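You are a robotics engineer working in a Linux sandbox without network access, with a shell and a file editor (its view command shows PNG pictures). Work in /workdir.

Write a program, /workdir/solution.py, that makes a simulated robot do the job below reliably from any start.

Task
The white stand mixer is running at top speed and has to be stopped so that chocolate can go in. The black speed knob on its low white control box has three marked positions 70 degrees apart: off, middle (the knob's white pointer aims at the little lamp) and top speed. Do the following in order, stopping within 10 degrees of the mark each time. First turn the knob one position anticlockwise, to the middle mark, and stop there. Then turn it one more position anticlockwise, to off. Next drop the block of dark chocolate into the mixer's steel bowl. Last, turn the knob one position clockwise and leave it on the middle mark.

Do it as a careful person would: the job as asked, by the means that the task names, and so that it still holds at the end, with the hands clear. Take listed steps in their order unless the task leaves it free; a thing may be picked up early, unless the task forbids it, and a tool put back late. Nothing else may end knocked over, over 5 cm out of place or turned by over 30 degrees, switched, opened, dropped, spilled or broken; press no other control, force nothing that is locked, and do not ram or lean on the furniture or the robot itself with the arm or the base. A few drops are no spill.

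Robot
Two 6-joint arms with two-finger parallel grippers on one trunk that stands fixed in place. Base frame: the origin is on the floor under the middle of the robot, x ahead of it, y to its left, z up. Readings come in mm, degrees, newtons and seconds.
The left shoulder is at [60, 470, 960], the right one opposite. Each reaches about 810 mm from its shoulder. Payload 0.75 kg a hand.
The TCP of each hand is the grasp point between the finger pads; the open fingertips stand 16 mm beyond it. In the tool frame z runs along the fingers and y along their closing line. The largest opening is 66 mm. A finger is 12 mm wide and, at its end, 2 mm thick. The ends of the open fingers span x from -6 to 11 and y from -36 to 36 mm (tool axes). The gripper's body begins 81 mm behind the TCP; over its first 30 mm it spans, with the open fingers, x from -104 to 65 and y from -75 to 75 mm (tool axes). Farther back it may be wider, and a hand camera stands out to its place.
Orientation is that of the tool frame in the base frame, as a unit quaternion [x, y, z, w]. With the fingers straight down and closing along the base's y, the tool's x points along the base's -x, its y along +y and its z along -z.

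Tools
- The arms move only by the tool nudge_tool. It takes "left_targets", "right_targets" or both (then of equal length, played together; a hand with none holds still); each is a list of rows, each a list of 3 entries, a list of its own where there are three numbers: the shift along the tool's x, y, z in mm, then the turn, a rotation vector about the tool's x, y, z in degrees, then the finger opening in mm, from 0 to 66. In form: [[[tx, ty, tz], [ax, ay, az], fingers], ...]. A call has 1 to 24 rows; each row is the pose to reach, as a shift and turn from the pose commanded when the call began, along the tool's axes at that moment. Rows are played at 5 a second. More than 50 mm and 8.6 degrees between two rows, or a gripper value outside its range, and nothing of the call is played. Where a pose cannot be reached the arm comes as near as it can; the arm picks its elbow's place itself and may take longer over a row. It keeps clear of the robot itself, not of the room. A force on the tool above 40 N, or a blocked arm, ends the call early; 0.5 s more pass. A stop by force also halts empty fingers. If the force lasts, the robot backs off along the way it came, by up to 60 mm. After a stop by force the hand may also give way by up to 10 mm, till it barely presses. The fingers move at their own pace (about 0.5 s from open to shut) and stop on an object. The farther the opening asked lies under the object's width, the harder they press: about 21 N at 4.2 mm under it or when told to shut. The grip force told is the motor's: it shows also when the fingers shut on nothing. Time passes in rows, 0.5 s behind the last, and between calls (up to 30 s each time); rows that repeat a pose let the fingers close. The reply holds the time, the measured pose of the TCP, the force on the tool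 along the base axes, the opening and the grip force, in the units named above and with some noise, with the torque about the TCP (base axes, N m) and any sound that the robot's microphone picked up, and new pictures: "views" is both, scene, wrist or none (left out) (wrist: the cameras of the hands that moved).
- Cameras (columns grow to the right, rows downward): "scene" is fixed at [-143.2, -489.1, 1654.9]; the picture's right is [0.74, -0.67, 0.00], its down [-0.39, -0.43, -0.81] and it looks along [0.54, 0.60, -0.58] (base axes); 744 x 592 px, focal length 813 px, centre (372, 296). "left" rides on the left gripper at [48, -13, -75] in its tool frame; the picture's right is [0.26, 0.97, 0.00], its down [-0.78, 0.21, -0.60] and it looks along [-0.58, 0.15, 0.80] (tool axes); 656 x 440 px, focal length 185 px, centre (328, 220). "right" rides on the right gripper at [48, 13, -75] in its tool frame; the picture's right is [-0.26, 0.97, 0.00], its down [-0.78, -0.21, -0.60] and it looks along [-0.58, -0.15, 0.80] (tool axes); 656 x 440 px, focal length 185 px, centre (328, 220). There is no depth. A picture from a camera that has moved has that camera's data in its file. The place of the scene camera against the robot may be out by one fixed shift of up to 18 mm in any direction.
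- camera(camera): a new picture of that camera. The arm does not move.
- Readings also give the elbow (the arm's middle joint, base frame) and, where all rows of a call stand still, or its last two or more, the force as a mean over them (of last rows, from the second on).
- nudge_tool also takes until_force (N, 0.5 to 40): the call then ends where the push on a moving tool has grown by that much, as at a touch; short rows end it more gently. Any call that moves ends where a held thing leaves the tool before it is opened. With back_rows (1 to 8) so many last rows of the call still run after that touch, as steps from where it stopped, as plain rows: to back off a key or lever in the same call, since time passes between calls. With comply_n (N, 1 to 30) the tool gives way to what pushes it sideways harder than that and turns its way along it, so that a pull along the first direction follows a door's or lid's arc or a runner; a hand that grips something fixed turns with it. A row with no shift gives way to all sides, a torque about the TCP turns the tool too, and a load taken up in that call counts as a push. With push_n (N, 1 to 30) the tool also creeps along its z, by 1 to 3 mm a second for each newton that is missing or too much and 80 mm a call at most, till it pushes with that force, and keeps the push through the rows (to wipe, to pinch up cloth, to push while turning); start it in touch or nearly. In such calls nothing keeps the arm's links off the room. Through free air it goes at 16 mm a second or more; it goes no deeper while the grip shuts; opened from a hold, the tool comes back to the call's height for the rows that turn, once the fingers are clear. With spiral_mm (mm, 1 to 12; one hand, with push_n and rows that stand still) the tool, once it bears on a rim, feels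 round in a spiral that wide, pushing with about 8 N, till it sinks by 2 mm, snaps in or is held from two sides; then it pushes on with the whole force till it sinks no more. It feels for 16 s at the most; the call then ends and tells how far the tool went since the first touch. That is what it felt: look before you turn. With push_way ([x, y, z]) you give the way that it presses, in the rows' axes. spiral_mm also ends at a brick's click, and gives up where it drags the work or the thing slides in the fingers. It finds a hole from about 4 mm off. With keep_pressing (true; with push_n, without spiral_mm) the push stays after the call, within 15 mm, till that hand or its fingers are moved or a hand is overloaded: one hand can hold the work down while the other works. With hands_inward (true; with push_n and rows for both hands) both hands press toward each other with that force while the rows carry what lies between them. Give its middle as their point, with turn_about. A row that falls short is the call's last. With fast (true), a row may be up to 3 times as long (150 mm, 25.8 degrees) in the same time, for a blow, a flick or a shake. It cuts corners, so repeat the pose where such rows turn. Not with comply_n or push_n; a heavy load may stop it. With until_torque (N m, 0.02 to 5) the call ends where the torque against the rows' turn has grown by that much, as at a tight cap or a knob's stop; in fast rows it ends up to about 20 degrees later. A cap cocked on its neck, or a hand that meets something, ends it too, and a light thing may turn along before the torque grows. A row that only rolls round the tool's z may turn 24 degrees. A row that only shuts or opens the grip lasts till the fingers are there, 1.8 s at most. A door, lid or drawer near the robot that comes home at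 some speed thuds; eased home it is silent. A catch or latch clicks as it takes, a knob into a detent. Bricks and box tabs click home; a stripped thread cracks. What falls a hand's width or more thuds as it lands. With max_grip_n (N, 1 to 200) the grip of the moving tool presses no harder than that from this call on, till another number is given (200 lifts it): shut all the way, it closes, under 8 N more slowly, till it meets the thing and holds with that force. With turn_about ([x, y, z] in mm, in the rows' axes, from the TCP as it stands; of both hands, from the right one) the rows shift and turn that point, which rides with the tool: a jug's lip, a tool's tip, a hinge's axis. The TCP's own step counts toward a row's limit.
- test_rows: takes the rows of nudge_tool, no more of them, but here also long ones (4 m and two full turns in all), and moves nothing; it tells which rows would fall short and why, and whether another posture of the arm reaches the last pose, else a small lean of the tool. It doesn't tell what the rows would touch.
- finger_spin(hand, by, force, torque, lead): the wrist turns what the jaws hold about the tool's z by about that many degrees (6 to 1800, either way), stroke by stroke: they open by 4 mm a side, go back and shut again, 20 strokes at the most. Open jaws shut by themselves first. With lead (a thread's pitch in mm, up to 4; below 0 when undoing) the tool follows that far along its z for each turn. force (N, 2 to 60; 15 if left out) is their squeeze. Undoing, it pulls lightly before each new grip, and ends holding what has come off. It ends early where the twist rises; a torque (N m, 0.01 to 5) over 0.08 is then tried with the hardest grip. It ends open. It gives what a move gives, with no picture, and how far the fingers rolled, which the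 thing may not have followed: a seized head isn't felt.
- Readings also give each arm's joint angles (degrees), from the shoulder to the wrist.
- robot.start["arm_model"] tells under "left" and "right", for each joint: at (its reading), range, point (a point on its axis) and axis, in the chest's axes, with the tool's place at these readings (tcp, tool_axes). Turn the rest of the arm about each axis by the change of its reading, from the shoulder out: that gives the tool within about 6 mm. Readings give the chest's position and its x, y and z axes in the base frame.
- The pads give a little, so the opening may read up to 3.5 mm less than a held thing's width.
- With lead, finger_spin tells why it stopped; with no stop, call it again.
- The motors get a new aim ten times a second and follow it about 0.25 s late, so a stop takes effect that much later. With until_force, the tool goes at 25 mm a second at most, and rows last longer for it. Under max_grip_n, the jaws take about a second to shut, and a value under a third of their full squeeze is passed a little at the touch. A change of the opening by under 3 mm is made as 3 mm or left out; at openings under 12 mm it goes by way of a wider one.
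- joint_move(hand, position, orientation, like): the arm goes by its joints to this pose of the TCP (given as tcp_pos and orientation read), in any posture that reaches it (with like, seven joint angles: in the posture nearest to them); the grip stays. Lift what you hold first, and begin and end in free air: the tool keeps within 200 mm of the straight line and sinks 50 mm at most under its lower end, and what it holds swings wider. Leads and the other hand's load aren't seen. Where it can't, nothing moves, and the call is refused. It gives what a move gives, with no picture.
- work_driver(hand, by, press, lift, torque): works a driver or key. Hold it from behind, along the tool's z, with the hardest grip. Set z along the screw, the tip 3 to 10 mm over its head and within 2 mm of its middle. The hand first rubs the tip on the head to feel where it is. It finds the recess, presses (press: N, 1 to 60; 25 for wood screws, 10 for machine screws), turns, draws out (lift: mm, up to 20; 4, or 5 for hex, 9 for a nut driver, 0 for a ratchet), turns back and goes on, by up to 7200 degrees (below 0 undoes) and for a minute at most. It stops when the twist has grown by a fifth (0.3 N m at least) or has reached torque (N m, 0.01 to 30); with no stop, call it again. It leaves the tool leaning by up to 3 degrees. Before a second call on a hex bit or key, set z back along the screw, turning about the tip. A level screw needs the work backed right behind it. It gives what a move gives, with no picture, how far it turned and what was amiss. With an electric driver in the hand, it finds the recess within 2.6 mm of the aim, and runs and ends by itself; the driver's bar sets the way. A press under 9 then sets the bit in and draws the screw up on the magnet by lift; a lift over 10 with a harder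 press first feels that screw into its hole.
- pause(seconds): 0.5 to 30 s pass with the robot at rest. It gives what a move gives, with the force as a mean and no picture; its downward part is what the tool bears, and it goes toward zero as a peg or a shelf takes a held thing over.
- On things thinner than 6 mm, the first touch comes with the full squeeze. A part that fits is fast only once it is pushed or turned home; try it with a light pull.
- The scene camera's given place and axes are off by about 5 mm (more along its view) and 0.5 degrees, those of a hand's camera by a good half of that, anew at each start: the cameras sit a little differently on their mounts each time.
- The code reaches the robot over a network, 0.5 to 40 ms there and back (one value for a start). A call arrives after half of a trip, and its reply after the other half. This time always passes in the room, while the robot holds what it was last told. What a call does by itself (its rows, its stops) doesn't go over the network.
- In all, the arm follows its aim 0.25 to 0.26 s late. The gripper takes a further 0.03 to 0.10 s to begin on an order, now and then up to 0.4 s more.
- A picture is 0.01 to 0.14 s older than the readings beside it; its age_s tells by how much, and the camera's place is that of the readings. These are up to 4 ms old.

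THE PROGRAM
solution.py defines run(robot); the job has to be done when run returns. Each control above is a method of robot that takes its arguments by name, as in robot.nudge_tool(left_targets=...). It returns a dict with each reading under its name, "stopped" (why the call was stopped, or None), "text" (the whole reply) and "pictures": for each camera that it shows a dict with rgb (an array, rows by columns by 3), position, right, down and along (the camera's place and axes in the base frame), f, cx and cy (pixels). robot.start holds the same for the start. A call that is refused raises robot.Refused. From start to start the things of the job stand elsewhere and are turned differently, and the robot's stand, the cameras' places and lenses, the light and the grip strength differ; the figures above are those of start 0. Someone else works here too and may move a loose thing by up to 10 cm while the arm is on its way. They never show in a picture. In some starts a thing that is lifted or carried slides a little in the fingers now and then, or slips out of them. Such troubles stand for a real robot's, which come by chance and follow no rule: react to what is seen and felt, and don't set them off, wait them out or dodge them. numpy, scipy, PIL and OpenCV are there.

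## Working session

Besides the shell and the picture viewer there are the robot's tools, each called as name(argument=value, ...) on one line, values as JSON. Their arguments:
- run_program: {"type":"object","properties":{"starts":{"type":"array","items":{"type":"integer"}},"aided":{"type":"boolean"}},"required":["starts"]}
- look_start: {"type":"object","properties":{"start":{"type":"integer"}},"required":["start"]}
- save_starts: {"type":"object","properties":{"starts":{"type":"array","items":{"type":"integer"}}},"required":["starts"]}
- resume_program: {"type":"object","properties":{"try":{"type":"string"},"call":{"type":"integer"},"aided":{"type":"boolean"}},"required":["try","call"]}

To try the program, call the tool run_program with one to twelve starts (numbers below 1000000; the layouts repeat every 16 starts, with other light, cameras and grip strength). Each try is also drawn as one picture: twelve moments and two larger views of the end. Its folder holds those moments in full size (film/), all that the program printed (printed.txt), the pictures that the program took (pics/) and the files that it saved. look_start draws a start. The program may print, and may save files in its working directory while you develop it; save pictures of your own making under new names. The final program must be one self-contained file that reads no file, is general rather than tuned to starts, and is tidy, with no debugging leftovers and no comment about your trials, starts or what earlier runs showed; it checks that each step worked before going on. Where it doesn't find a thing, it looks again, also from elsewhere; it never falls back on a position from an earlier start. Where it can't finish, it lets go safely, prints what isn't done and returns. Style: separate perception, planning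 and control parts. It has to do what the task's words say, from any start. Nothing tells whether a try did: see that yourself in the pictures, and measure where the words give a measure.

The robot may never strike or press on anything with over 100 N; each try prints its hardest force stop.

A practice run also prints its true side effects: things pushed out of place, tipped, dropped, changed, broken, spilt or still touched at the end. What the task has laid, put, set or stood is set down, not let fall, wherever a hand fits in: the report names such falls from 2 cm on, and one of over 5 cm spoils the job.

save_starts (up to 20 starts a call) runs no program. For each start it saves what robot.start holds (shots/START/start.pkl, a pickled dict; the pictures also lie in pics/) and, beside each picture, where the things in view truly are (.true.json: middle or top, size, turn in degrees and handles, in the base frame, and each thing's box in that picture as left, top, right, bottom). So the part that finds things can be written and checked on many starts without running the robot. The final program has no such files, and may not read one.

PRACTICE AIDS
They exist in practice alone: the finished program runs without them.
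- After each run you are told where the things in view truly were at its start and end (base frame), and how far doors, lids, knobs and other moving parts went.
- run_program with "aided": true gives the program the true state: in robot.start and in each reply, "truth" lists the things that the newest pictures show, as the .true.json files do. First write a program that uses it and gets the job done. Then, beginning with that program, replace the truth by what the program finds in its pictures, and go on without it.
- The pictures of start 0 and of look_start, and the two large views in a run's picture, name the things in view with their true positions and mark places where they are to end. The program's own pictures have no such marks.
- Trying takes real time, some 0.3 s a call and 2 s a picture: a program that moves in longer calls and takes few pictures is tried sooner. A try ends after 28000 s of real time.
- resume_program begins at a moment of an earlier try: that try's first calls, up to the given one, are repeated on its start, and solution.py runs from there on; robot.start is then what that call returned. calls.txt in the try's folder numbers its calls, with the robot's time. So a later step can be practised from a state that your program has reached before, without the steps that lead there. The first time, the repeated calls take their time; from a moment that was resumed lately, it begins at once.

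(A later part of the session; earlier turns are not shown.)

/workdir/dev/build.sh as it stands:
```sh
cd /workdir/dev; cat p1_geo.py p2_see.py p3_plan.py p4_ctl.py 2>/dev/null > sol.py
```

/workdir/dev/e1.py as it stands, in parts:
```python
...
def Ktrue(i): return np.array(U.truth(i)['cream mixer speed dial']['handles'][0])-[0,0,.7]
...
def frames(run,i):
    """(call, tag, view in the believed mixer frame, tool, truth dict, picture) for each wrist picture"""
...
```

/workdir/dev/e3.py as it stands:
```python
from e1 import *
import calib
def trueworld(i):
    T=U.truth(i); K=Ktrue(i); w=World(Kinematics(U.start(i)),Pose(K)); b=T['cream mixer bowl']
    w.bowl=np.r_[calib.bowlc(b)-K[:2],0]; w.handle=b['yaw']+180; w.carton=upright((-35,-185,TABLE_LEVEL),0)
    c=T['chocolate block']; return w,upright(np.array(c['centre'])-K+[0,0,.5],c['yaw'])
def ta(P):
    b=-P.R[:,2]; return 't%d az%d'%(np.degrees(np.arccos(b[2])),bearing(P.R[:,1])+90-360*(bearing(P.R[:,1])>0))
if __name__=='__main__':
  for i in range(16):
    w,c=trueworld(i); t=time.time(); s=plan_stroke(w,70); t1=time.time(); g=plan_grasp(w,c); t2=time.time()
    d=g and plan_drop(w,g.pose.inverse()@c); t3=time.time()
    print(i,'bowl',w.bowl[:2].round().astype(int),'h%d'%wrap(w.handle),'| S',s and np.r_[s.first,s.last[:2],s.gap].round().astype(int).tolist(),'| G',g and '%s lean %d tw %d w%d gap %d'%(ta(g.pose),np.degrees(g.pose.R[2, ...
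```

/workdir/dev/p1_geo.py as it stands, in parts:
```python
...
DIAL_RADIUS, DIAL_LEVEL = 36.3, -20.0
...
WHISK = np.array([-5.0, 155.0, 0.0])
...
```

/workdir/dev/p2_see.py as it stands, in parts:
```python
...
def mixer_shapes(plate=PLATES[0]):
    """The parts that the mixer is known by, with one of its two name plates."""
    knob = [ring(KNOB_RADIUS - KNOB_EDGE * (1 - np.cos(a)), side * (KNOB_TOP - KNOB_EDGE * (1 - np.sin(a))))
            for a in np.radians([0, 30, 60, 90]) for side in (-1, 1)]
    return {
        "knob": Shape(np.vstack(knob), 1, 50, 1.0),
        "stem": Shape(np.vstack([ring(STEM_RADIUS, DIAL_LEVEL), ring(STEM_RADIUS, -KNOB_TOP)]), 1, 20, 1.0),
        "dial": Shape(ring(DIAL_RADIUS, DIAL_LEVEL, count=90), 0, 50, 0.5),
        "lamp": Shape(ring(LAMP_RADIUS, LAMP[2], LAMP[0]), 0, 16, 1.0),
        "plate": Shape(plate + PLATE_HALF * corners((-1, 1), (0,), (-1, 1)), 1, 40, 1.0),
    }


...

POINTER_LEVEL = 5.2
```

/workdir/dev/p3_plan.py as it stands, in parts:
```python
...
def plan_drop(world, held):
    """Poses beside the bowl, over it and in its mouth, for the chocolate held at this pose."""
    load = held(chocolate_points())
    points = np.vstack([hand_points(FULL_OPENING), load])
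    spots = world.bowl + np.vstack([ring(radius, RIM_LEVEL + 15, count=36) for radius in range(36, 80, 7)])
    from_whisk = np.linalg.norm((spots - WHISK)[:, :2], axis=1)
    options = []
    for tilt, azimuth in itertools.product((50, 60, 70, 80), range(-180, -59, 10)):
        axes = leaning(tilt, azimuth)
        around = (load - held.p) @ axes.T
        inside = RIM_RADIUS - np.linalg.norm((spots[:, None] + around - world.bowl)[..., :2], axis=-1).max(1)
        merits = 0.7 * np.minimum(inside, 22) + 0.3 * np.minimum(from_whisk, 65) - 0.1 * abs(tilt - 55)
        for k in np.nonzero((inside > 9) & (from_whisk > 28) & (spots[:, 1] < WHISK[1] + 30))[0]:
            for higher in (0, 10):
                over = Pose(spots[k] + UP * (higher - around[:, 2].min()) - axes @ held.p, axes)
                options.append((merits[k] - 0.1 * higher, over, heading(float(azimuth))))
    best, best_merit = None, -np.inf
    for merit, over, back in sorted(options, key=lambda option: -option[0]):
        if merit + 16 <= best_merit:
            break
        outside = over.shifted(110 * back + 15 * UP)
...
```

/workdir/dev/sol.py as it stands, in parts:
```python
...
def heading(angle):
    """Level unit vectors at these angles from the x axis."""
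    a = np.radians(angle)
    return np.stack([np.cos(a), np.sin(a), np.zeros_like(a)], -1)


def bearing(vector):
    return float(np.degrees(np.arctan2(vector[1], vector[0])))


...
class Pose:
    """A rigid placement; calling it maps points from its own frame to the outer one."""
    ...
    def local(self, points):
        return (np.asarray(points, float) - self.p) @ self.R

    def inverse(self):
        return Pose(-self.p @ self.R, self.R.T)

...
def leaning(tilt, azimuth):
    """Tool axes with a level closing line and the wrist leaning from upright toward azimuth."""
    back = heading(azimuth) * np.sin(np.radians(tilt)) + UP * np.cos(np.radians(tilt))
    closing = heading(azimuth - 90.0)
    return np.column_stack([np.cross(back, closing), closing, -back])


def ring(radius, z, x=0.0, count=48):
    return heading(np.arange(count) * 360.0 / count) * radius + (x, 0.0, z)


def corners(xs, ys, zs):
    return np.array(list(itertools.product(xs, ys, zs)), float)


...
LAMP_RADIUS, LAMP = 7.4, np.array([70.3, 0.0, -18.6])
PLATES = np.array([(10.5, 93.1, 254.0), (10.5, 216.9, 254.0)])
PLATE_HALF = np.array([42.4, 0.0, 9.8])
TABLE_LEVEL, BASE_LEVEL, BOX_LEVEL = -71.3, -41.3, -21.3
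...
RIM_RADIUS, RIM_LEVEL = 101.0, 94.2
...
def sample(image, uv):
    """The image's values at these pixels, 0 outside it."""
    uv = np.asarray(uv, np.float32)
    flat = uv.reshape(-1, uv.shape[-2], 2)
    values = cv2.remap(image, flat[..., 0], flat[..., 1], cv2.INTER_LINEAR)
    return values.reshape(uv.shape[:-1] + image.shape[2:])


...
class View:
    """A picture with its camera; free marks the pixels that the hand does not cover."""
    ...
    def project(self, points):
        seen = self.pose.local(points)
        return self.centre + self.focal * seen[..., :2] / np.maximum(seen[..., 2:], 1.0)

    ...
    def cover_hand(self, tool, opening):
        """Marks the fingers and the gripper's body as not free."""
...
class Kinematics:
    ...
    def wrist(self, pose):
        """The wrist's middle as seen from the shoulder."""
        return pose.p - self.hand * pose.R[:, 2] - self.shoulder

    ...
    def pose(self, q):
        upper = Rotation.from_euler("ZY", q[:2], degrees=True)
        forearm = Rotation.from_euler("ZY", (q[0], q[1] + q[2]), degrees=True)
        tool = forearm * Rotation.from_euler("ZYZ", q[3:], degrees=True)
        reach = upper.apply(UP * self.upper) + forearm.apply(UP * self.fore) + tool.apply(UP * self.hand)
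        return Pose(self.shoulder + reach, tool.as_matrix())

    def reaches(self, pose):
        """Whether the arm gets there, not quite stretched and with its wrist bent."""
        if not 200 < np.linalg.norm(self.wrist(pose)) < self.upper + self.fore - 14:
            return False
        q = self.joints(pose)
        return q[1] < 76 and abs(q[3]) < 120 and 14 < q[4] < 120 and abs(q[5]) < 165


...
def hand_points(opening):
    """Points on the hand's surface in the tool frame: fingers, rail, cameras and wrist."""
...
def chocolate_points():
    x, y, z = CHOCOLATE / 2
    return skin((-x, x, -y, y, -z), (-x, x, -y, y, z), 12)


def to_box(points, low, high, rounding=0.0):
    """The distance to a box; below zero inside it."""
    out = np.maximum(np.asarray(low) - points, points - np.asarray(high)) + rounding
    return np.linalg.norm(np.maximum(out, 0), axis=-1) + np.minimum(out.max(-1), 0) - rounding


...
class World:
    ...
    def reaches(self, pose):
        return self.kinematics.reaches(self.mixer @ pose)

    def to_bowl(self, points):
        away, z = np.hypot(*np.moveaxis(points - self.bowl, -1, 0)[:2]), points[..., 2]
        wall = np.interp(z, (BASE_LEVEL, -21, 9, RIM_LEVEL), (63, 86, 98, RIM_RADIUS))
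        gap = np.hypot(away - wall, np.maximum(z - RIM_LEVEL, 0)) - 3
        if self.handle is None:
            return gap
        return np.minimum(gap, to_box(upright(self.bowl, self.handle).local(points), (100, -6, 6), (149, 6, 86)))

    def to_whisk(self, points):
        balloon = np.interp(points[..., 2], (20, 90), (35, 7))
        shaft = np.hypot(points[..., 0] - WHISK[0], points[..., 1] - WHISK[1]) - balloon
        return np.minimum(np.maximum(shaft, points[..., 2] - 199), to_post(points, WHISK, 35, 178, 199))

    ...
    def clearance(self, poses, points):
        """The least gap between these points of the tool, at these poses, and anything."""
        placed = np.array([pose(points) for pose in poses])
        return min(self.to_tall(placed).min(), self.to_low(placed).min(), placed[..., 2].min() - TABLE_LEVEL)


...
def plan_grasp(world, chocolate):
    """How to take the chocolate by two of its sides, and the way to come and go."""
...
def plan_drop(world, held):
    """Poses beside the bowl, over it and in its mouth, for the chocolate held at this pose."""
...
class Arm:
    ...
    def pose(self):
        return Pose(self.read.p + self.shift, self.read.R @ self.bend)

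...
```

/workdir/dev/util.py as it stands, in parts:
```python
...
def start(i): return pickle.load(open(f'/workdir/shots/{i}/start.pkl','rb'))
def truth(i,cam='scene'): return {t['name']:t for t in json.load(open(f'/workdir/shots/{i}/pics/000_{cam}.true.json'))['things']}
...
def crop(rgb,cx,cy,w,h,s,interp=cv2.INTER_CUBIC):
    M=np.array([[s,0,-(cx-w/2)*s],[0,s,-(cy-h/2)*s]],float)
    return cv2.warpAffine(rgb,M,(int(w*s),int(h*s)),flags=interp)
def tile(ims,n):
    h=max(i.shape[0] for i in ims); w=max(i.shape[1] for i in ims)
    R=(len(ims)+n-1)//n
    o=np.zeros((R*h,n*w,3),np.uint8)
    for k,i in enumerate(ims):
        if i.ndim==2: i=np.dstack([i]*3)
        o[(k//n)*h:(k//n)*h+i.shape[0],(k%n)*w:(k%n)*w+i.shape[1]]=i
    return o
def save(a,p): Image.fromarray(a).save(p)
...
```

View /workdir/start0/pics/000_scene.png

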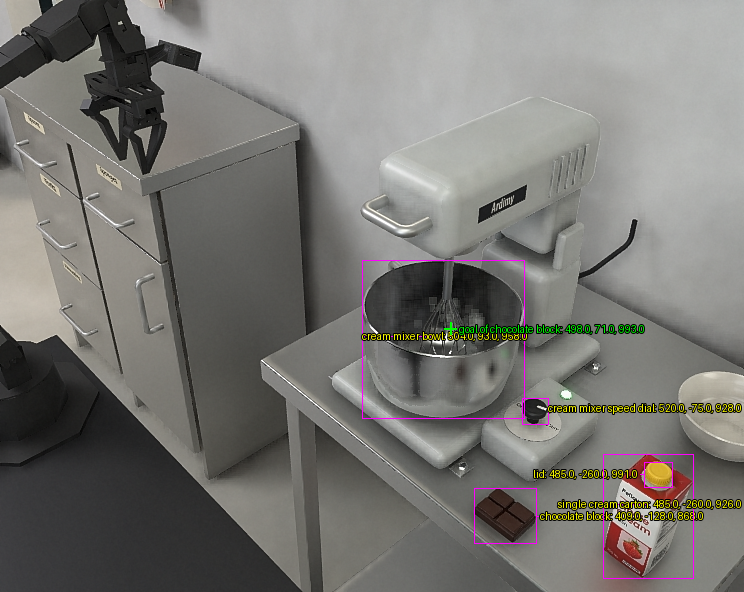

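```bash
cd /workdir/dev; ls ../runs; ls ../runs/006_start0 ../runs/006_start0/pics; python3 e3.py; python3 -c "
import util as U,json
for k,t in U.truth(0).items(): print(json.dumps(t)[:400])"
```

```text
002_start0
003_start0
004_start1
004_start10
004_start11
004_start12
004_start13
004_start14
004_start15
004_start2
004_start4
004_start5
004_start7
004_start8
005_start0
006_start0
../runs/006_start0:
calls.txt
film
film.png
log.pkl
pics
printed.txt
solution.py

../runs/006_start0/pics:
000_left.json
000_left.png
000_right.json
000_right.png
000_scene.json
000_scene.png
002_right.json
002_right.png
003_scene.json
003_scene.png
006_right.json
006_right.png
008_right.json
008_right.png
010_right.json
010_right.png
013_right.json
013_right.png
015_right.json
015_right.png
019_right.json
019_right.png
023_right.json
023_right.png
035_right.json
035_right.png
037_right.json
037_right.png
041_right.json
041_right.png
043_right.json
043_right.png
053_right.json
053_right.png
056_right.json
056_right.png
058_right.json
058_right.png
060_right.json
060_right.png
064_right.json
064_right.png
068_right.json
068_right.png
074_right.json
074_right.png
077_right.json
077_right.png
079_scene.json
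079_scene.png
084_right.json
084_right.png
085_scene.json
085_scene.png
087_right.json
087_right.png
089_right.json
089_right.png
092_right.json
092_right.png
094_right.json
094_right.png
098_right.json
098_right.png
101_right.json
101_right.png
112_right.json
112_right.png
114_right.json
114_right.png
0 bowl [-22 146] h74 | S [45, -148, 0, 45, -78, 14] | G t14 az-89 lean 0 tw 0 w44 gap 16 | D t59 az-130 [-60 101 115] dz30 gap 16 q5 22 1.0 0.0 0.3
1 bowl [-12 140] h69 | S [35, -120, 0, 35, -50, 18] | G t29 az-167 lean 0 tw -12 w44 gap 20 | D t70 az-60 [-46  99 125] dz20 gap 17 q5 87 0.4 0.2 0.2
2 bowl [ -3 170] h-50 | S [35, -150, 0, 35, -80, 33] | G t14 az-84 lean 0 tw 0 w44 gap 25 | D t80 az-180 [-77 170 130] dz15 gap 15 q5 74 0.2 0.0 1.4
3 bowl [-28 148] h107 | S [45, -148, 0, 45, -78, 16] | G t14 az-190 lean 0 tw 0 w44 gap 27 | D t59 az-109 [-53 103 115] dz30 gap 15 q5 34 0.7 0.0 0.4
4 bowl [  0 182] h-58 | S [35, -160, 0, 35, -90, 31] | G t14 az-90 lean 0 tw -24 w44 gap 14 | D t80 az-140 [-71 164 151] dz0 gap 7 q5 23 0.2 1.0 0.7
5 bowl [  6 151] h-151 | S [50, -158, 0, 50, -88, 19] | G t50 az-187 lean 0 tw -24 w44 gap 5 | D t80 az-100 [ 13  92 131] dz10 gap 16 q5 42 0.4 2.2 0.4
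6 bowl [ 22 146] h143 | S [35, -145, 0, 35, -75, 20] | G t0 az-63 lean 0 tw 0 w44 gap 30 | D t59 az-90 [ 22  89 117] dz30 gap 15 q5 70 0.2 0.0 0.4
7 bowl [-12 146] h117 | S [50, -158, 0, 50, -88, 11] | G t13 az-108 lean -5 tw 24 w44 gap 13 | D t70 az-140 [-50  87 123] dz30 gap 16 q5 20 0.9 1.8 0.3
8 bowl [-31 160] h-101 | S [50, -112, 0, 50, -78, 13] | G t14 az-72 lean 0 tw -12 w44 gap 18 | D t70 az-170 [-89 149 133] dz15 gap 17 q5 62 1.1 0.1 0.4
9 bowl [  6 147] h77 | S [35, -135, 0, 35, -65, 21] | G t40 az-178 lean 0 tw -24 w44 gap 18 | D t59 az-90 [ 27 102 114] dz25 gap 16 q5 61 0.2 0.7 0.4
10 bowl [  6 134] h166 | S [45, -130, 8, 45, -60, 14] | G t14 az-69 lean 0 tw 0 w44 gap 27 | D t59 az-100 [ 12  84 115] dz30 gap 17 q5 48 1.0 0.0 0.3
11 bowl [ 16 182] h-93 | S [40, -140, 0, 40, -70, 16] | G t14 az-140 lean 0 tw 0 w44 gap 27 | D t80 az-109 [ 56 136 145] dz0 gap 7 q5 26 0.7 0.0 0.7
12 bowl [  9 164] h-125 | S [35, -128, 0, 35, -92, 20] | G t16 az-85 lean -5 tw 0 w44 gap 18 | D t80 az-109 [ 49 114 132] dz15 gap 9 q5 41 1.0 0.2 1.9
13 bowl [ 22 152] h-148 | S [35, -150, 0, 35, -80, 23] | G t14 az-214 lean 0 tw 24 w44 gap 4 | D t70 az-109 [ 35  96 125] dz25 gap 16 q5 31 0.2 3.2 0.3
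14 bowl [  9 198] h-91 | S [35, -150, 0, 35, -80, 22] | G t29 az-189 lean 0 tw 0 w44 gap 24 | D None 0.2 0.1 0.6
15 bowl [ -5 129] h133 | S [45, -125, 8, 45, -55, 8] | G t12 az-62 lean -11 tw 0 w44 gap 16 | D t50 az-109 [-15  76 108] dz45 gap 17 q5 46 1.0 1.3 0.3
{"name": "cream mixer speed dial", "centre": [520.0, -75.0, 928.0], "handles": [[520.0, -75.0, 932.0]], "moves": "turns", "axis": [0.0, 0.0, -1.0], "pivot": [520.0, -75.0, 910.0], "now": 140.0, "shut_open": [0.0, 140.0], "box": [522, 398, 548, 424]}
{"name": "chocolate block", "centre": [409.0, -128.0, 868.0], "size": [60.0, 44.0, 17.0], "yaw": -89.0, "tilt": 0, "foot_top_z": [860.0, 877.0], "box": [474, 488, 536, 543]}
{"name": "cream mixer bowl", "centre": [504.0, 93.0, 958.0], "size": [254.0, 208.0, 135.0], "yaw": -106.0, "tilt": 0, "foot_top_z": [890.0, 1025.0], "handles": [[537.0, 207.0, 978.0]], "box": [362, 260, 524, 418]}
{"name": "lid", "centre": [485.0, -260.0, 991.0], "size": [27.0, 27.0, 11.0], "yaw": -90.0, "tilt": 0, "foot_top_z": [985.0, 996.0], "box": [644, 462, 672, 487]}
{"name": "single cream carton", "centre": [485.0, -260.0, 926.0], "size": [57.0, 57.0, 133.0], "yaw": -90.0, "tilt": 0, "foot_top_z": [860.0, 993.0], "box": [603, 454, 693, 578]}
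```

```bash
cd /workdir/dev; python3 - <<'E'
s=open('p3_plan.py').read()
s=s.replace("itertools.product((50, 60, 70, 80), range(-180, -59, 10))","itertools.product((50, 60, 70, 80, 90, 100), range(-190, -59, 10))")
s=s.replace("(spots[:, 1] < WHISK[1] + 30)","(spots[:, 1] < WHISK[1] + 55)")
open('p3_plan.py','w').write(s)
s=open('p2_see.py').read()
s=s.replace("\nPOINTER_LEVEL = 5.2\n","").replace("\nPOINTER_LEVEL = 5.2","")
open('p2_see.py','w').write(s)
s=open('p1_geo.py').read()
s=s.replace("DIAL_RADIUS, DIAL_LEVEL","POINTER_LEVEL = 5.2\nDIAL_RADIUS, DIAL_LEVEL",1)
open('p1_geo.py','w').write(s)
E
sh build.sh; python3 e3.py | cut -d'|' -f1,4; python3 -c "
import util as U,json
for i in range(20):
  T=U.truth(i); K=T['cream mixer speed dial']['centre']; print(i,K,[(k[:6],t['yaw'],[round(a-b) for a,b in zip(t['centre'],K)]) for k,t in T.items() if 'yaw' in t and k!='lid'])"
```

```text
0 bowl [-22 146] h74 | D t59 az-130 [-60 101 115] dz30 gap 16 q5 22 0.9 0.0 0.5
1 bowl [-12 140] h69 | D t70 az-60 [-46  99 125] dz20 gap 17 q5 87 0.4 0.2 0.4
2 bowl [ -3 170] h-50 | D t100 az-189 [-77 183 136] dz5 gap 15 q5 87 0.2 0.0 0.9
3 bowl [-28 148] h107 | D t59 az-109 [-53 103 115] dz30 gap 15 q5 34 0.7 0.0 0.6
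4 bowl [  0 182] h-58 | D t100 az-160 [-81 165 132] dz15 gap 16 q5 53 0.2 1.0 0.8
5 bowl [  6 151] h-151 | D t80 az-100 [ 13  92 131] dz10 gap 16 q5 42 0.4 2.1 0.6
6 bowl [ 22 146] h143 | D t59 az-90 [ 22  89 117] dz30 gap 15 q5 70 0.2 0.0 0.5
7 bowl [-12 146] h117 | D t70 az-140 [-50  87 123] dz30 gap 16 q5 20 0.8 1.6 0.5
8 bowl [-31 160] h-101 | D t70 az-170 [-89 149 133] dz15 gap 17 q5 62 1.1 0.1 0.6
9 bowl [  6 147] h77 | D t59 az-90 [ 27 102 114] dz25 gap 16 q5 61 0.2 0.7 0.5
10 bowl [  6 134] h166 | D t59 az-100 [ 12  84 115] dz30 gap 17 q5 48 1.0 0.0 0.5
11 bowl [ 16 182] h-93 | D t80 az-109 [ 56 136 145] dz0 gap 7 q5 26 0.7 0.0 1.7
12 bowl [  9 164] h-125 | D t100 az-90 [ 22  79 146] dz5 gap 16 q5 68 0.9 0.1 2.4
13 bowl [ 22 152] h-148 | D t70 az-109 [ 35  96 125] dz25 gap 16 q5 31 0.2 3.0 0.5
14 bowl [  9 198] h-91 | D t90 az-160 [-57 204 138] dz5 gap 11 q5 48 0.2 0.0 1.2
15 bowl [ -5 129] h133 | D t50 az-109 [-15  76 108] dz45 gap 17 q5 46 1.0 1.3 0.5
0 [520.0, -75.0, 928.0] [('chocol', -89.0, [-111, -53, -60]), ('cream ', -106.0, [-16, 168, 30]), ('single', -90.0, [-35, -185, -2])]
1 [470.0, -125.0, 928.0] [('chocol', 25.0, [-76, -81, -60]), ('cream ', -111.0, [-4, 161, 30]), ('single', -90.0, [-35, -185, -2])]
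2 [470.0, -125.0, 928.0] [('chocol', -84.0, [-112, -72, -60]), ('cream ', 130.0, [12, 152, 30]), ('single', -90.0, [-35, -185, -2])]
3 [520.0, -75.0, 928.0] [('chocol', 170.0, [-105, -77, -60]), ('cream ', -73.0, [-35, 170, 30]), ('single', -90.0, [-35, -185, -2])]
4 [520.0, -25.0, 928.0] [('chocol', -66.0, [-75, -70, -60]), ('cream ', 122.0, [12, 162, 30]), ('single', -90.0, [-35, -185, -2])]
5 [520.0, -25.0, 928.0] [('chocol', 17.0, [-52, -106, -60]), ('cream ', 29.0, [-14, 140, 30]), ('single', -90.0, [-35, -185, -2])]
6 [520.0, -125.0, 928.0] [('chocol', -63.0, [-132, -105, -60]), ('cream ', -37.0, [4, 160, 30]), ('single', -90.0, [-35, -185, -2])]
7 [520.0, -25.0, 928.0] [('chocol', -132.0, [-65, -104, -60]), ('cream ', -63.0, [-22, 166, 30]), ('single', -90.0, [-35, -185, -2])]
8 [520.0, -75.0, 928.0] [('chocol', -60.0, [-124, -32, -60]), ('cream ', 79.0, [-35, 137, 30]), ('single', -90.0, [-35, -185, -2])]
9 [470.0, -125.0, 928.0] [('chocol', -154.0, [-82, -107, -60]), ('cream ', -103.0, [11, 169, 30]), ('single', -90.0, [-35, -185, -2])]
10 [470.0, -25.0, 928.0] [('chocol', -69.0, [-125, -58, -60]), ('cream ', -14.0, [-16, 140, 30]), ('single', -90.0, [-35, -185, -2])]
11 [470.0, -25.0, 928.0] [('chocol', 40.0, [-116, -26, -60]), ('cream ', 87.0, [15, 159, 30]), ('single', -90.0, [-35, -185, -2])]
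12 [570.0, -125.0, 928.0] [('chocol', 95.0, [-107, -53, -60]), ('cream ', 55.0, [-4, 145, 30]), ('single', -90.0, [-35, -185, -2])]
13 [470.0, -75.0, 928.0] [('chocol', -58.0, [-85, -16, -60]), ('cream ', 32.0, [2, 140, 30]), ('single', -90.0, [-35, -185, -2])]
14 [520.0, -75.0, 928.0] [('chocol', -9.0, [-114, -128, -60]), ('cream ', 89.0, [9, 175, 30]), ('single', -90.0, [-35, -185, -2])]
15 [470.0, -75.0, 928.0] [('chocol', -62.0, [-104, -21, -60]), ('cream ', -47.0, [-21, 146, 30]), ('single', -90.0, [-35, -185, -2])]
16 [520.0, -75.0, 928.0] [('chocol', -89.0, [-111, -53, -60]), ('cream ', -106.0, [-16, 168, 30]), ('single', -90.0, [-35, -185, -2])]
17 [470.0, -125.0, 928.0] [('chocol', 25.0, [-76, -81, -60]), ('cream ', -111.0, [-4, 161, 30]), ('single', -90.0, [-35, -185, -2])]
18 [470.0, -125.0, 928.0] [('chocol', -84.0, [-112, -72, -60]), ('cream ', 130.0, [12, 152, 30]), ('single', -90.0, [-35, -185, -2])]
19 [520.0, -75.0, 928.0] [('chocol', 170.0, [-105, -77, -60]), ('cream ', -73.0, [-35, 170, 30]), ('single', -90.0, [-35, -185, -2])]
```

```bash
cd /workdir/dev; cat > e5.py <<'E'
from e3 import *
import sys
def limiting(w,pose,points):
    P=pose(points); out=[]
    for n,g in dict(bowl=w.to_bowl(P),whisk=w.to_whisk(P),head=to_box(P,*w.BODY[2]),hh=to_box(P,*w.BODY[3]),col=to_box(P,*w.BODY[1])).items():
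        k=np.argmin(g); out.append('%s %.0f @%s'%(n,g[k],points[k].round().astype(int)))
    return ' | '.join(out)
for i in map(int,sys.argv[1:]):
    w,c=trueworld(i); g=plan_grasp(w,c); held=g.pose.inverse()@c; d=plan_drop(w,held)
    pts=np.vstack([hand_points(66),held(chocolate_points())])
    print(i,ta(d.over),d.over.p); print(' over',limiting(w,d.over,pts)); print(' rel',limiting(w,d.release,pts))
    L=(d.release@held)(chocolate_points()); print(' inside',RIM_RADIUS-np.linalg.norm((L-w.bowl)[:,:2],axis=1).max(),'low',L[:,2].min(),'whisk',np.linalg.norm((L-WHISK)[:,:2],axis=1).min())
E
python3 e5.py 11 14 12 4 2; cat e4.py
```

```text
11 t80 az-109 [ 56.3 135.7 144.9]
 over bowl 7 @[ 65  14 -70] | whisk 11 @[-16  54 -38] | head 22 @[-106   22  -97] | hh 84 @[-17  75 -81] | col 28 @[-12 -47 -14]
 rel bowl 7 @[ 65  14 -70] | whisk 11 @[-16  54 -38] | head 22 @[-106   22  -97] | hh 84 @[-17  75 -81] | col 28 @[-12 -47 -14]
 inside 15.56061610709665 low 109.19999999999999 whisk 42.26579370358048
14 t90 az-160 [-57.3 204.1 143.2]
 over bowl 16 @[ 33 -33 -50] | whisk 12 @[-26 -22  19] | head 29 @[-26 -22  19] | hh 11 @[-106  -22  -97] | col 143 @[-18 -22  34]
 rel bowl 12 @[ 33 -33 -50] | whisk 16 @[-26 -22  19] | head 34 @[-26 -22  19] | hh 13 @[-106  -22  -97] | col 143 @[-18 -22  34]
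 inside 13.280689592106228 low 104.19999999999999 whisk 41.99612242246648
12 t100 az-90 [ 22.1  79.2 151.4]
 over bowl 27 @[ 27  33 -38] | whisk 17 @[-23  23  28] | head 20 @[-22 -20  32] | hh 100 @[-23  23  28] | col 63 @[ 14 -47 -14]
 rel bowl 23 @[ 31 -22   1] | whisk 18 @[-23  23  28] | head 25 @[-22 -20  32] | hh 103 @[-23  23  28] | col 63 @[ 14 -47 -14]
 inside 14.859394345500519 low 114.19999999999999 whisk 52.47020145386858
4 t100 az-160 [-80.8 165.3 147.2]
 over bowl 21 @[36  8 -7] | whisk 17 @[-21 -12  26] | head 17 @[-32  -8  20] | hh 55 @[-106  -22  -97] | col 178 @[ 23 -32  14]
 rel bowl 11 @[ 20 -33 -26] | whisk 21 @[-30  -8  29] | head 31 @[-34  -8  12] | hh 60 @[-106  -22  -97] | col 178 @[ 23 -32  14]
 inside 12.19139479190764 low 94.19999999999999 whisk 49.2271136217317
2 t100 az-189 [-77.  182.7 140.9]
 over bowl 15 @[ 27 -33 -38] | whisk 21 @[-24 -11  27] | head 29 @[-28  11  11] | hh 65 @[-106   -7  -97] | col 176 @[-24  22  27]
 rel bowl 12 @[ 27 -33 -38] | whisk 23 @[-24 -11  27] | head 34 @[-28  11  11] | hh 67 @[-106   -7  -97] | col 176 @[-24  22  27]
 inside 22.76090580661119 low 104.20000000000002 whisk 53.40807428329608
from e3 import *
from scipy.optimize import differential_evolution as de
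H=hand_points(56)[::2]; C=chocolate_points()
def ev(x,w,gt,roll,minw):
    tilt,az,px,py,pz=x[:5]; r=x[5] if roll is None else roll
    held=Pose(PINCH+[0,0,0],leaning(gt,0).T); load=held(C); P=Pose((px,py,pz),leaning(tilt,az)@turn(UP*r))
    L=P(load); ins=RIM_RADIUS-np.linalg.norm((L-w.bowl)[:,:2],axis=1).max(); fw=np.linalg.norm((P(held.p)-WHISK)[:2])
    pts=np.vstack([H,load]); g=w.clearance([P,P.shifted(heading(az)*30),P.shifted(heading(az)*60)],pts)
    q=w.kinematics.joints(w.mixer@P); d=np.linalg.norm(w.kinematics.wrist(w.mixer@P))
    return min(g,ins,fw-minw+15,592-d+15,q[4]-14+15,L[:,2].min()-RIM_LEVEL),g,ins,fw
for i in (14,4,11):
    w,c=trueworld(i)
    for gt,roll,minw in((10,0,30),(10,0,50),(45,0,50),(-20,0,50),(10,None,50)):
        s=de(lambda x:-ev(x,w,gt,roll,minw)[0],[(30,100),(-190,-60),(-100,90),(80,200),(110,180),(-120,120)],seed=1,maxiter=45,popsize=9,polish=False,tol=1e-3)
        print(i,gt,roll,minw,s.x.round().astype(int),np.round(ev(s.x,w,gt,roll,minw)))
```

```bash
cd /workdir/dev; cat > e6.py <<'E'
from e1 import *
ims=[]
for i in (0,1,12,11,4,14):
    v=View(U.start(i)['pictures']['scene']); K=Ktrue(i)
    xs,ys=np.meshgrid(np.arange(350,-350,-2.),np.arange(450,-450,-2.),indexing='ij')
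    P=np.dstack([xs,ys,np.full_like(xs,TABLE_LEVEL)])+K
    im=sample(v.rgb,v.project(P)).astype(np.uint8).copy()
    for x in (-150,-200): cv2.line(im,(0,int((350-x)/2)),(450,int((350-x)/2)),(0,255,0),1)
    cv2.circle(im,(225,175),3,(255,0,0),-1)
    ims.append(im)
U.save(U.tile(ims,3),'a.png')
E
python3 e6.py
```

```text
(no output)
```

View /workdir/dev/a.png

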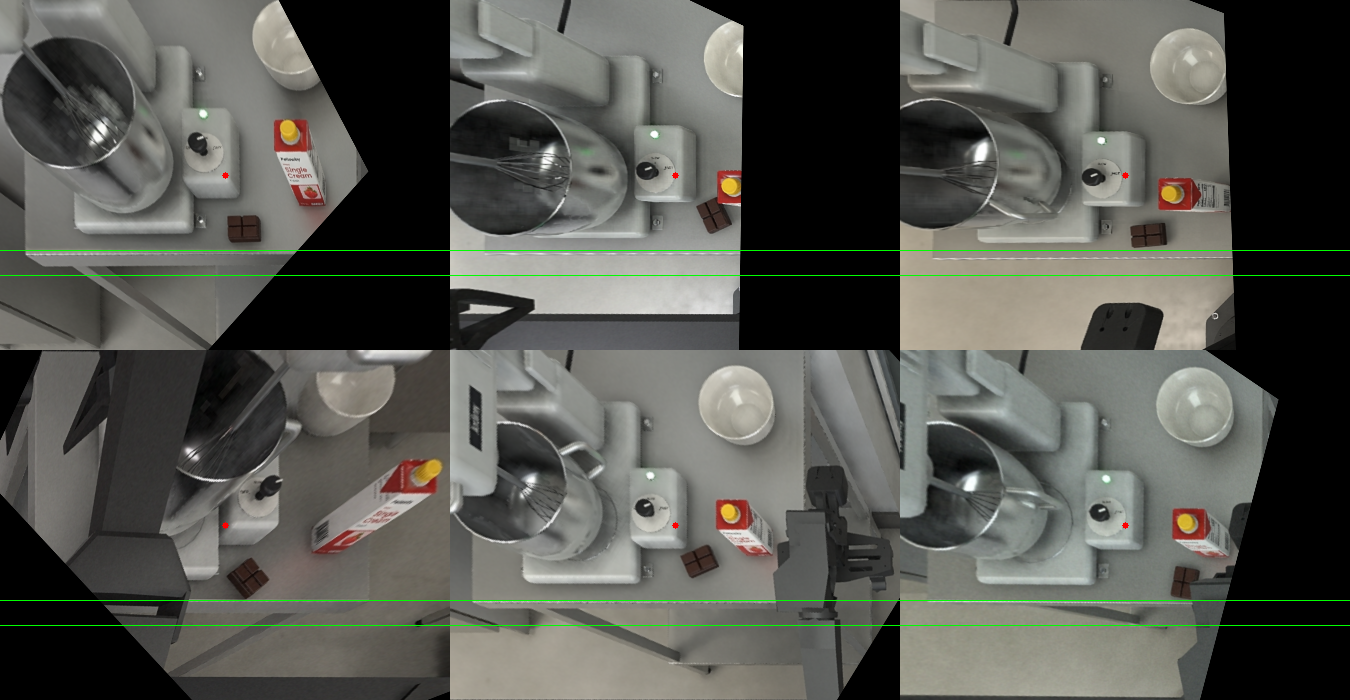

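```bash
cd /workdir/dev; python3 - <<'E'
from e1 import *
F=[f for f in frames(6,0) if f['tag']!='scene']
print([(f['n'],f['tag']) for f in F])
sel=[f for f in F if f['tag'] in('survey','pick','drop','inside')]
U.save(U.tile([f['pic']['rgb'] for f in sel[3:]][:9],3)[:,:,:],'a.png')
im=cv2.imread('a.png'); cv2.imwrite('a.png',cv2.resize(im,None,fx=.8,fy=.8,interpolation=cv2.INTER_AREA))
E
```

```text
[(5, ''), (7, 'survey'), (9, 'survey'), (11, 'survey'), (13, 'pointer'), (16, 'stroke'), (20, 'stroke'), (29, 'pointer'), (31, 'pointer'), (34, 'stroke'), (36, 'stroke'), (44, 'pointer'), (46, 'survey'), (48, 'survey'), (50, 'survey'), (53, 'pick'), (56, 'pick'), (61, 'drop'), (63, 'drop'), (69, 'inside'), (71, 'survey'), (73, 'survey'), (75, 'survey'), (77, 'pointer'), (80, 'stroke'), (83, 'stroke'), (92, 'pointer'), (94, '')]
```

View /workdir/dev/a.png

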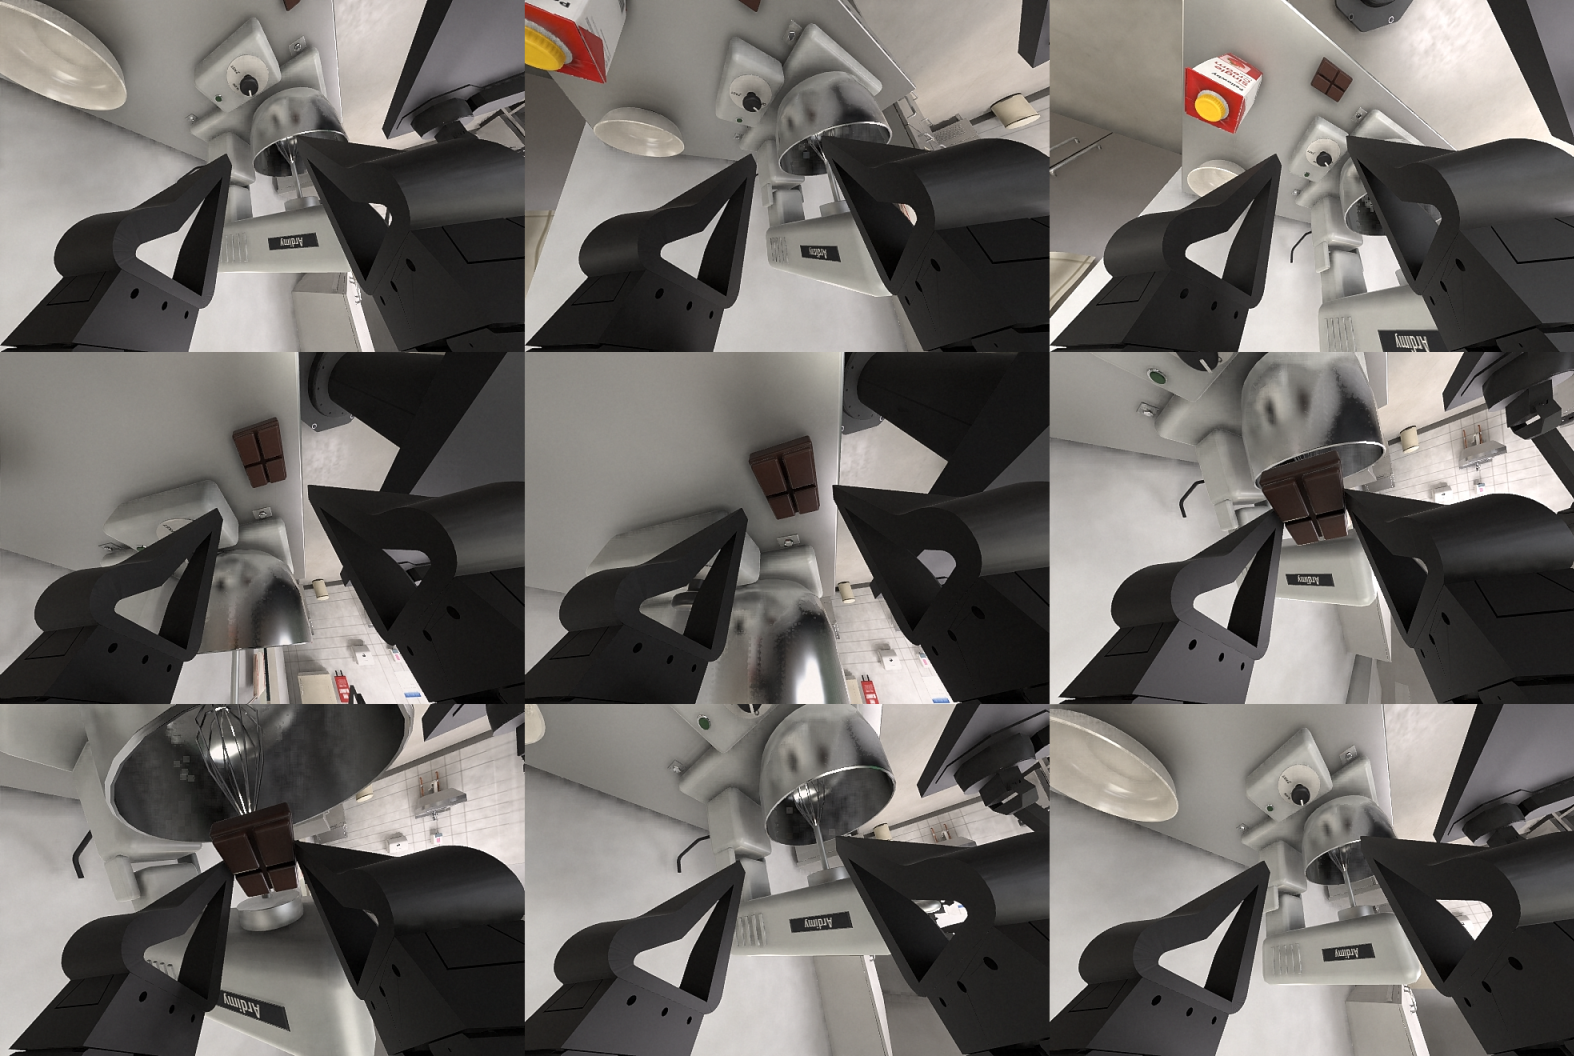

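```bash
cd /workdir/dev; cat > e7.py <<'E'
from e3 import *
ims=[]
for i in (2,4,5,8,11,12,13,14):
    W=U.wrist(i); w,c=trueworld(i)
    for j in (3,4):
        p,o=W[j]; v=View(p); u=v.project(w.mixer(w.bowl+[0,-40,40]))
        ims.append(U.crop(p['rgb'],u[0],u[1],190,160,2))
U.save(U.tile(ims,4),'a.png')
E
python3 e7.py
```

```text
(no output)
```

View /workdir/dev/a.png

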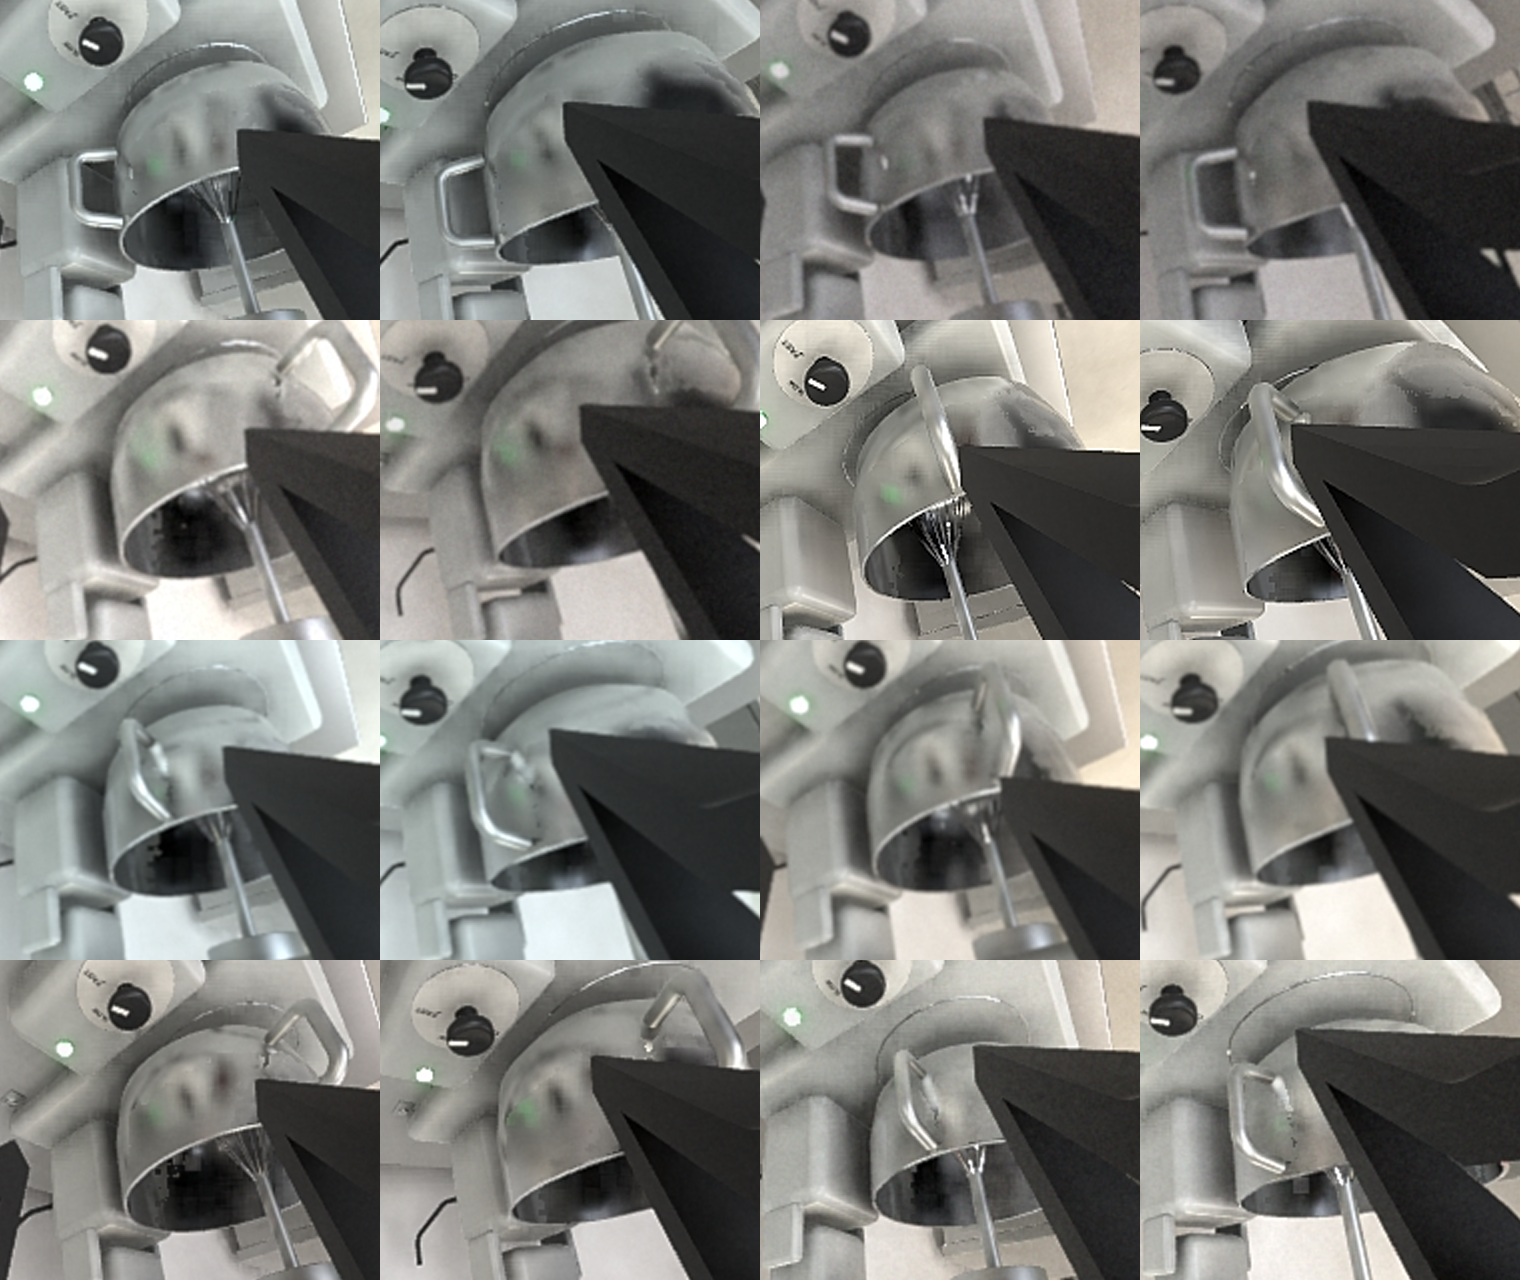

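```bash
cd /workdir/dev; cat > e8.py <<'E'
from e3 import *
f=frames(6,0)[1]; mount=f['mount']; v=View(f['pic']); v.pose=mount; v.cover_hand(Pose(),66)
free=cv2.erode(v.free,np.ones((15,15)),borderValue=0)
rim=WHISK+ring(105,RIM_LEVEL); hd=WHISK+np.vstack([heading(np.arange(-200.,-20,10))*143+[0,0,z] for z in(12,46,80)])
key=np.vstack([ring(30,-10,count=8),LAMP]); pl=PLATES[0]+PLATE_HALF*corners((-1,-.3,.3,1),(0,),(-1,1))
Ws=[trueworld(i)[0] for i in (0,1,4,10,12)]
res=[]
for x,y,z,t,az in itertools.product(range(-180,61,30),range(-170,61,30),(170,200,230,260),range(25,66,5),range(-180,-59,10)):
    P=Pose((x,y,z),leaning(t,az)); fr=lambda Q: (sample(free,v.project(P.local(Q)))>.99).mean()
    if fr(key)<1: continue
    c=P(mount.p); s=fr(rim)+fr(hd)+.4*fr(pl)-np.linalg.norm(c-(0,100,50))/600
    res.append((s,x,y,z,t,az,fr(rim),fr(hd),fr(pl),bearing(c-WHISK),c[2]))
res.sort(reverse=True); H=hand_points(66); seen={}
for r in res:
    k=int(r[9]//15)
    if seen.get(k,0)>=2: continue
    P=Pose(r[1:4],leaning(*r[4:6])); n=sum(w.reaches(P) for w in Ws)
    if n>=4 and Ws[0].clearance([P],H)>45: seen[k]=seen.get(k,0)+1; print(np.round(r,2).tolist(),n)
E
python3 e8.py
```

```text
[1.89, -150.0, -20.0, 170.0, 60.0, -120.0, 1.0, 1.0, 1.0, -129.06, 165.88] 5
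[1.89, -150.0, -20.0, 170.0, 60.0, -130.0, 1.0, 1.0, 1.0, -131.89, 165.88] 5
[1.88, -180.0, 10.0, 170.0, 60.0, -130.0, 1.0, 1.0, 1.0, -139.57, 165.88] 5
[1.88, -180.0, 10.0, 170.0, 60.0, -140.0, 1.0, 1.0, 1.0, -142.4, 165.88] 5
[1.86, -120.0, -80.0, 170.0, 60.0, -110.0, 1.0, 1.0, 1.0, -116.46, 165.88] 5
[1.85, -60.0, -110.0, 170.0, 60.0, -90.0, 1.0, 1.0, 1.0, -100.69, 165.88] 5
[1.85, -60.0, -110.0, 170.0, 60.0, -100.0, 1.0, 1.0, 1.0, -103.18, 165.88] 5
[1.84, -120.0, -80.0, 170.0, 60.0, -120.0, 1.0, 0.98, 1.0, -119.0, 165.88] 5
[1.82, 0.0, -140.0, 170.0, 60.0, -80.0, 1.0, 1.0, 1.0, -88.69, 165.88] 4
[1.81, 30.0, -140.0, 170.0, 60.0, -80.0, 1.0, 1.0, 1.0, -84.24, 165.88] 4
[1.66, -180.0, 40.0, 170.0, 65.0, -160.0, 1.0, 0.76, 1.0, -152.9, 158.15] 5
[1.63, -180.0, 40.0, 170.0, 60.0, -160.0, 0.92, 0.81, 1.0, -152.91, 165.88] 5
```

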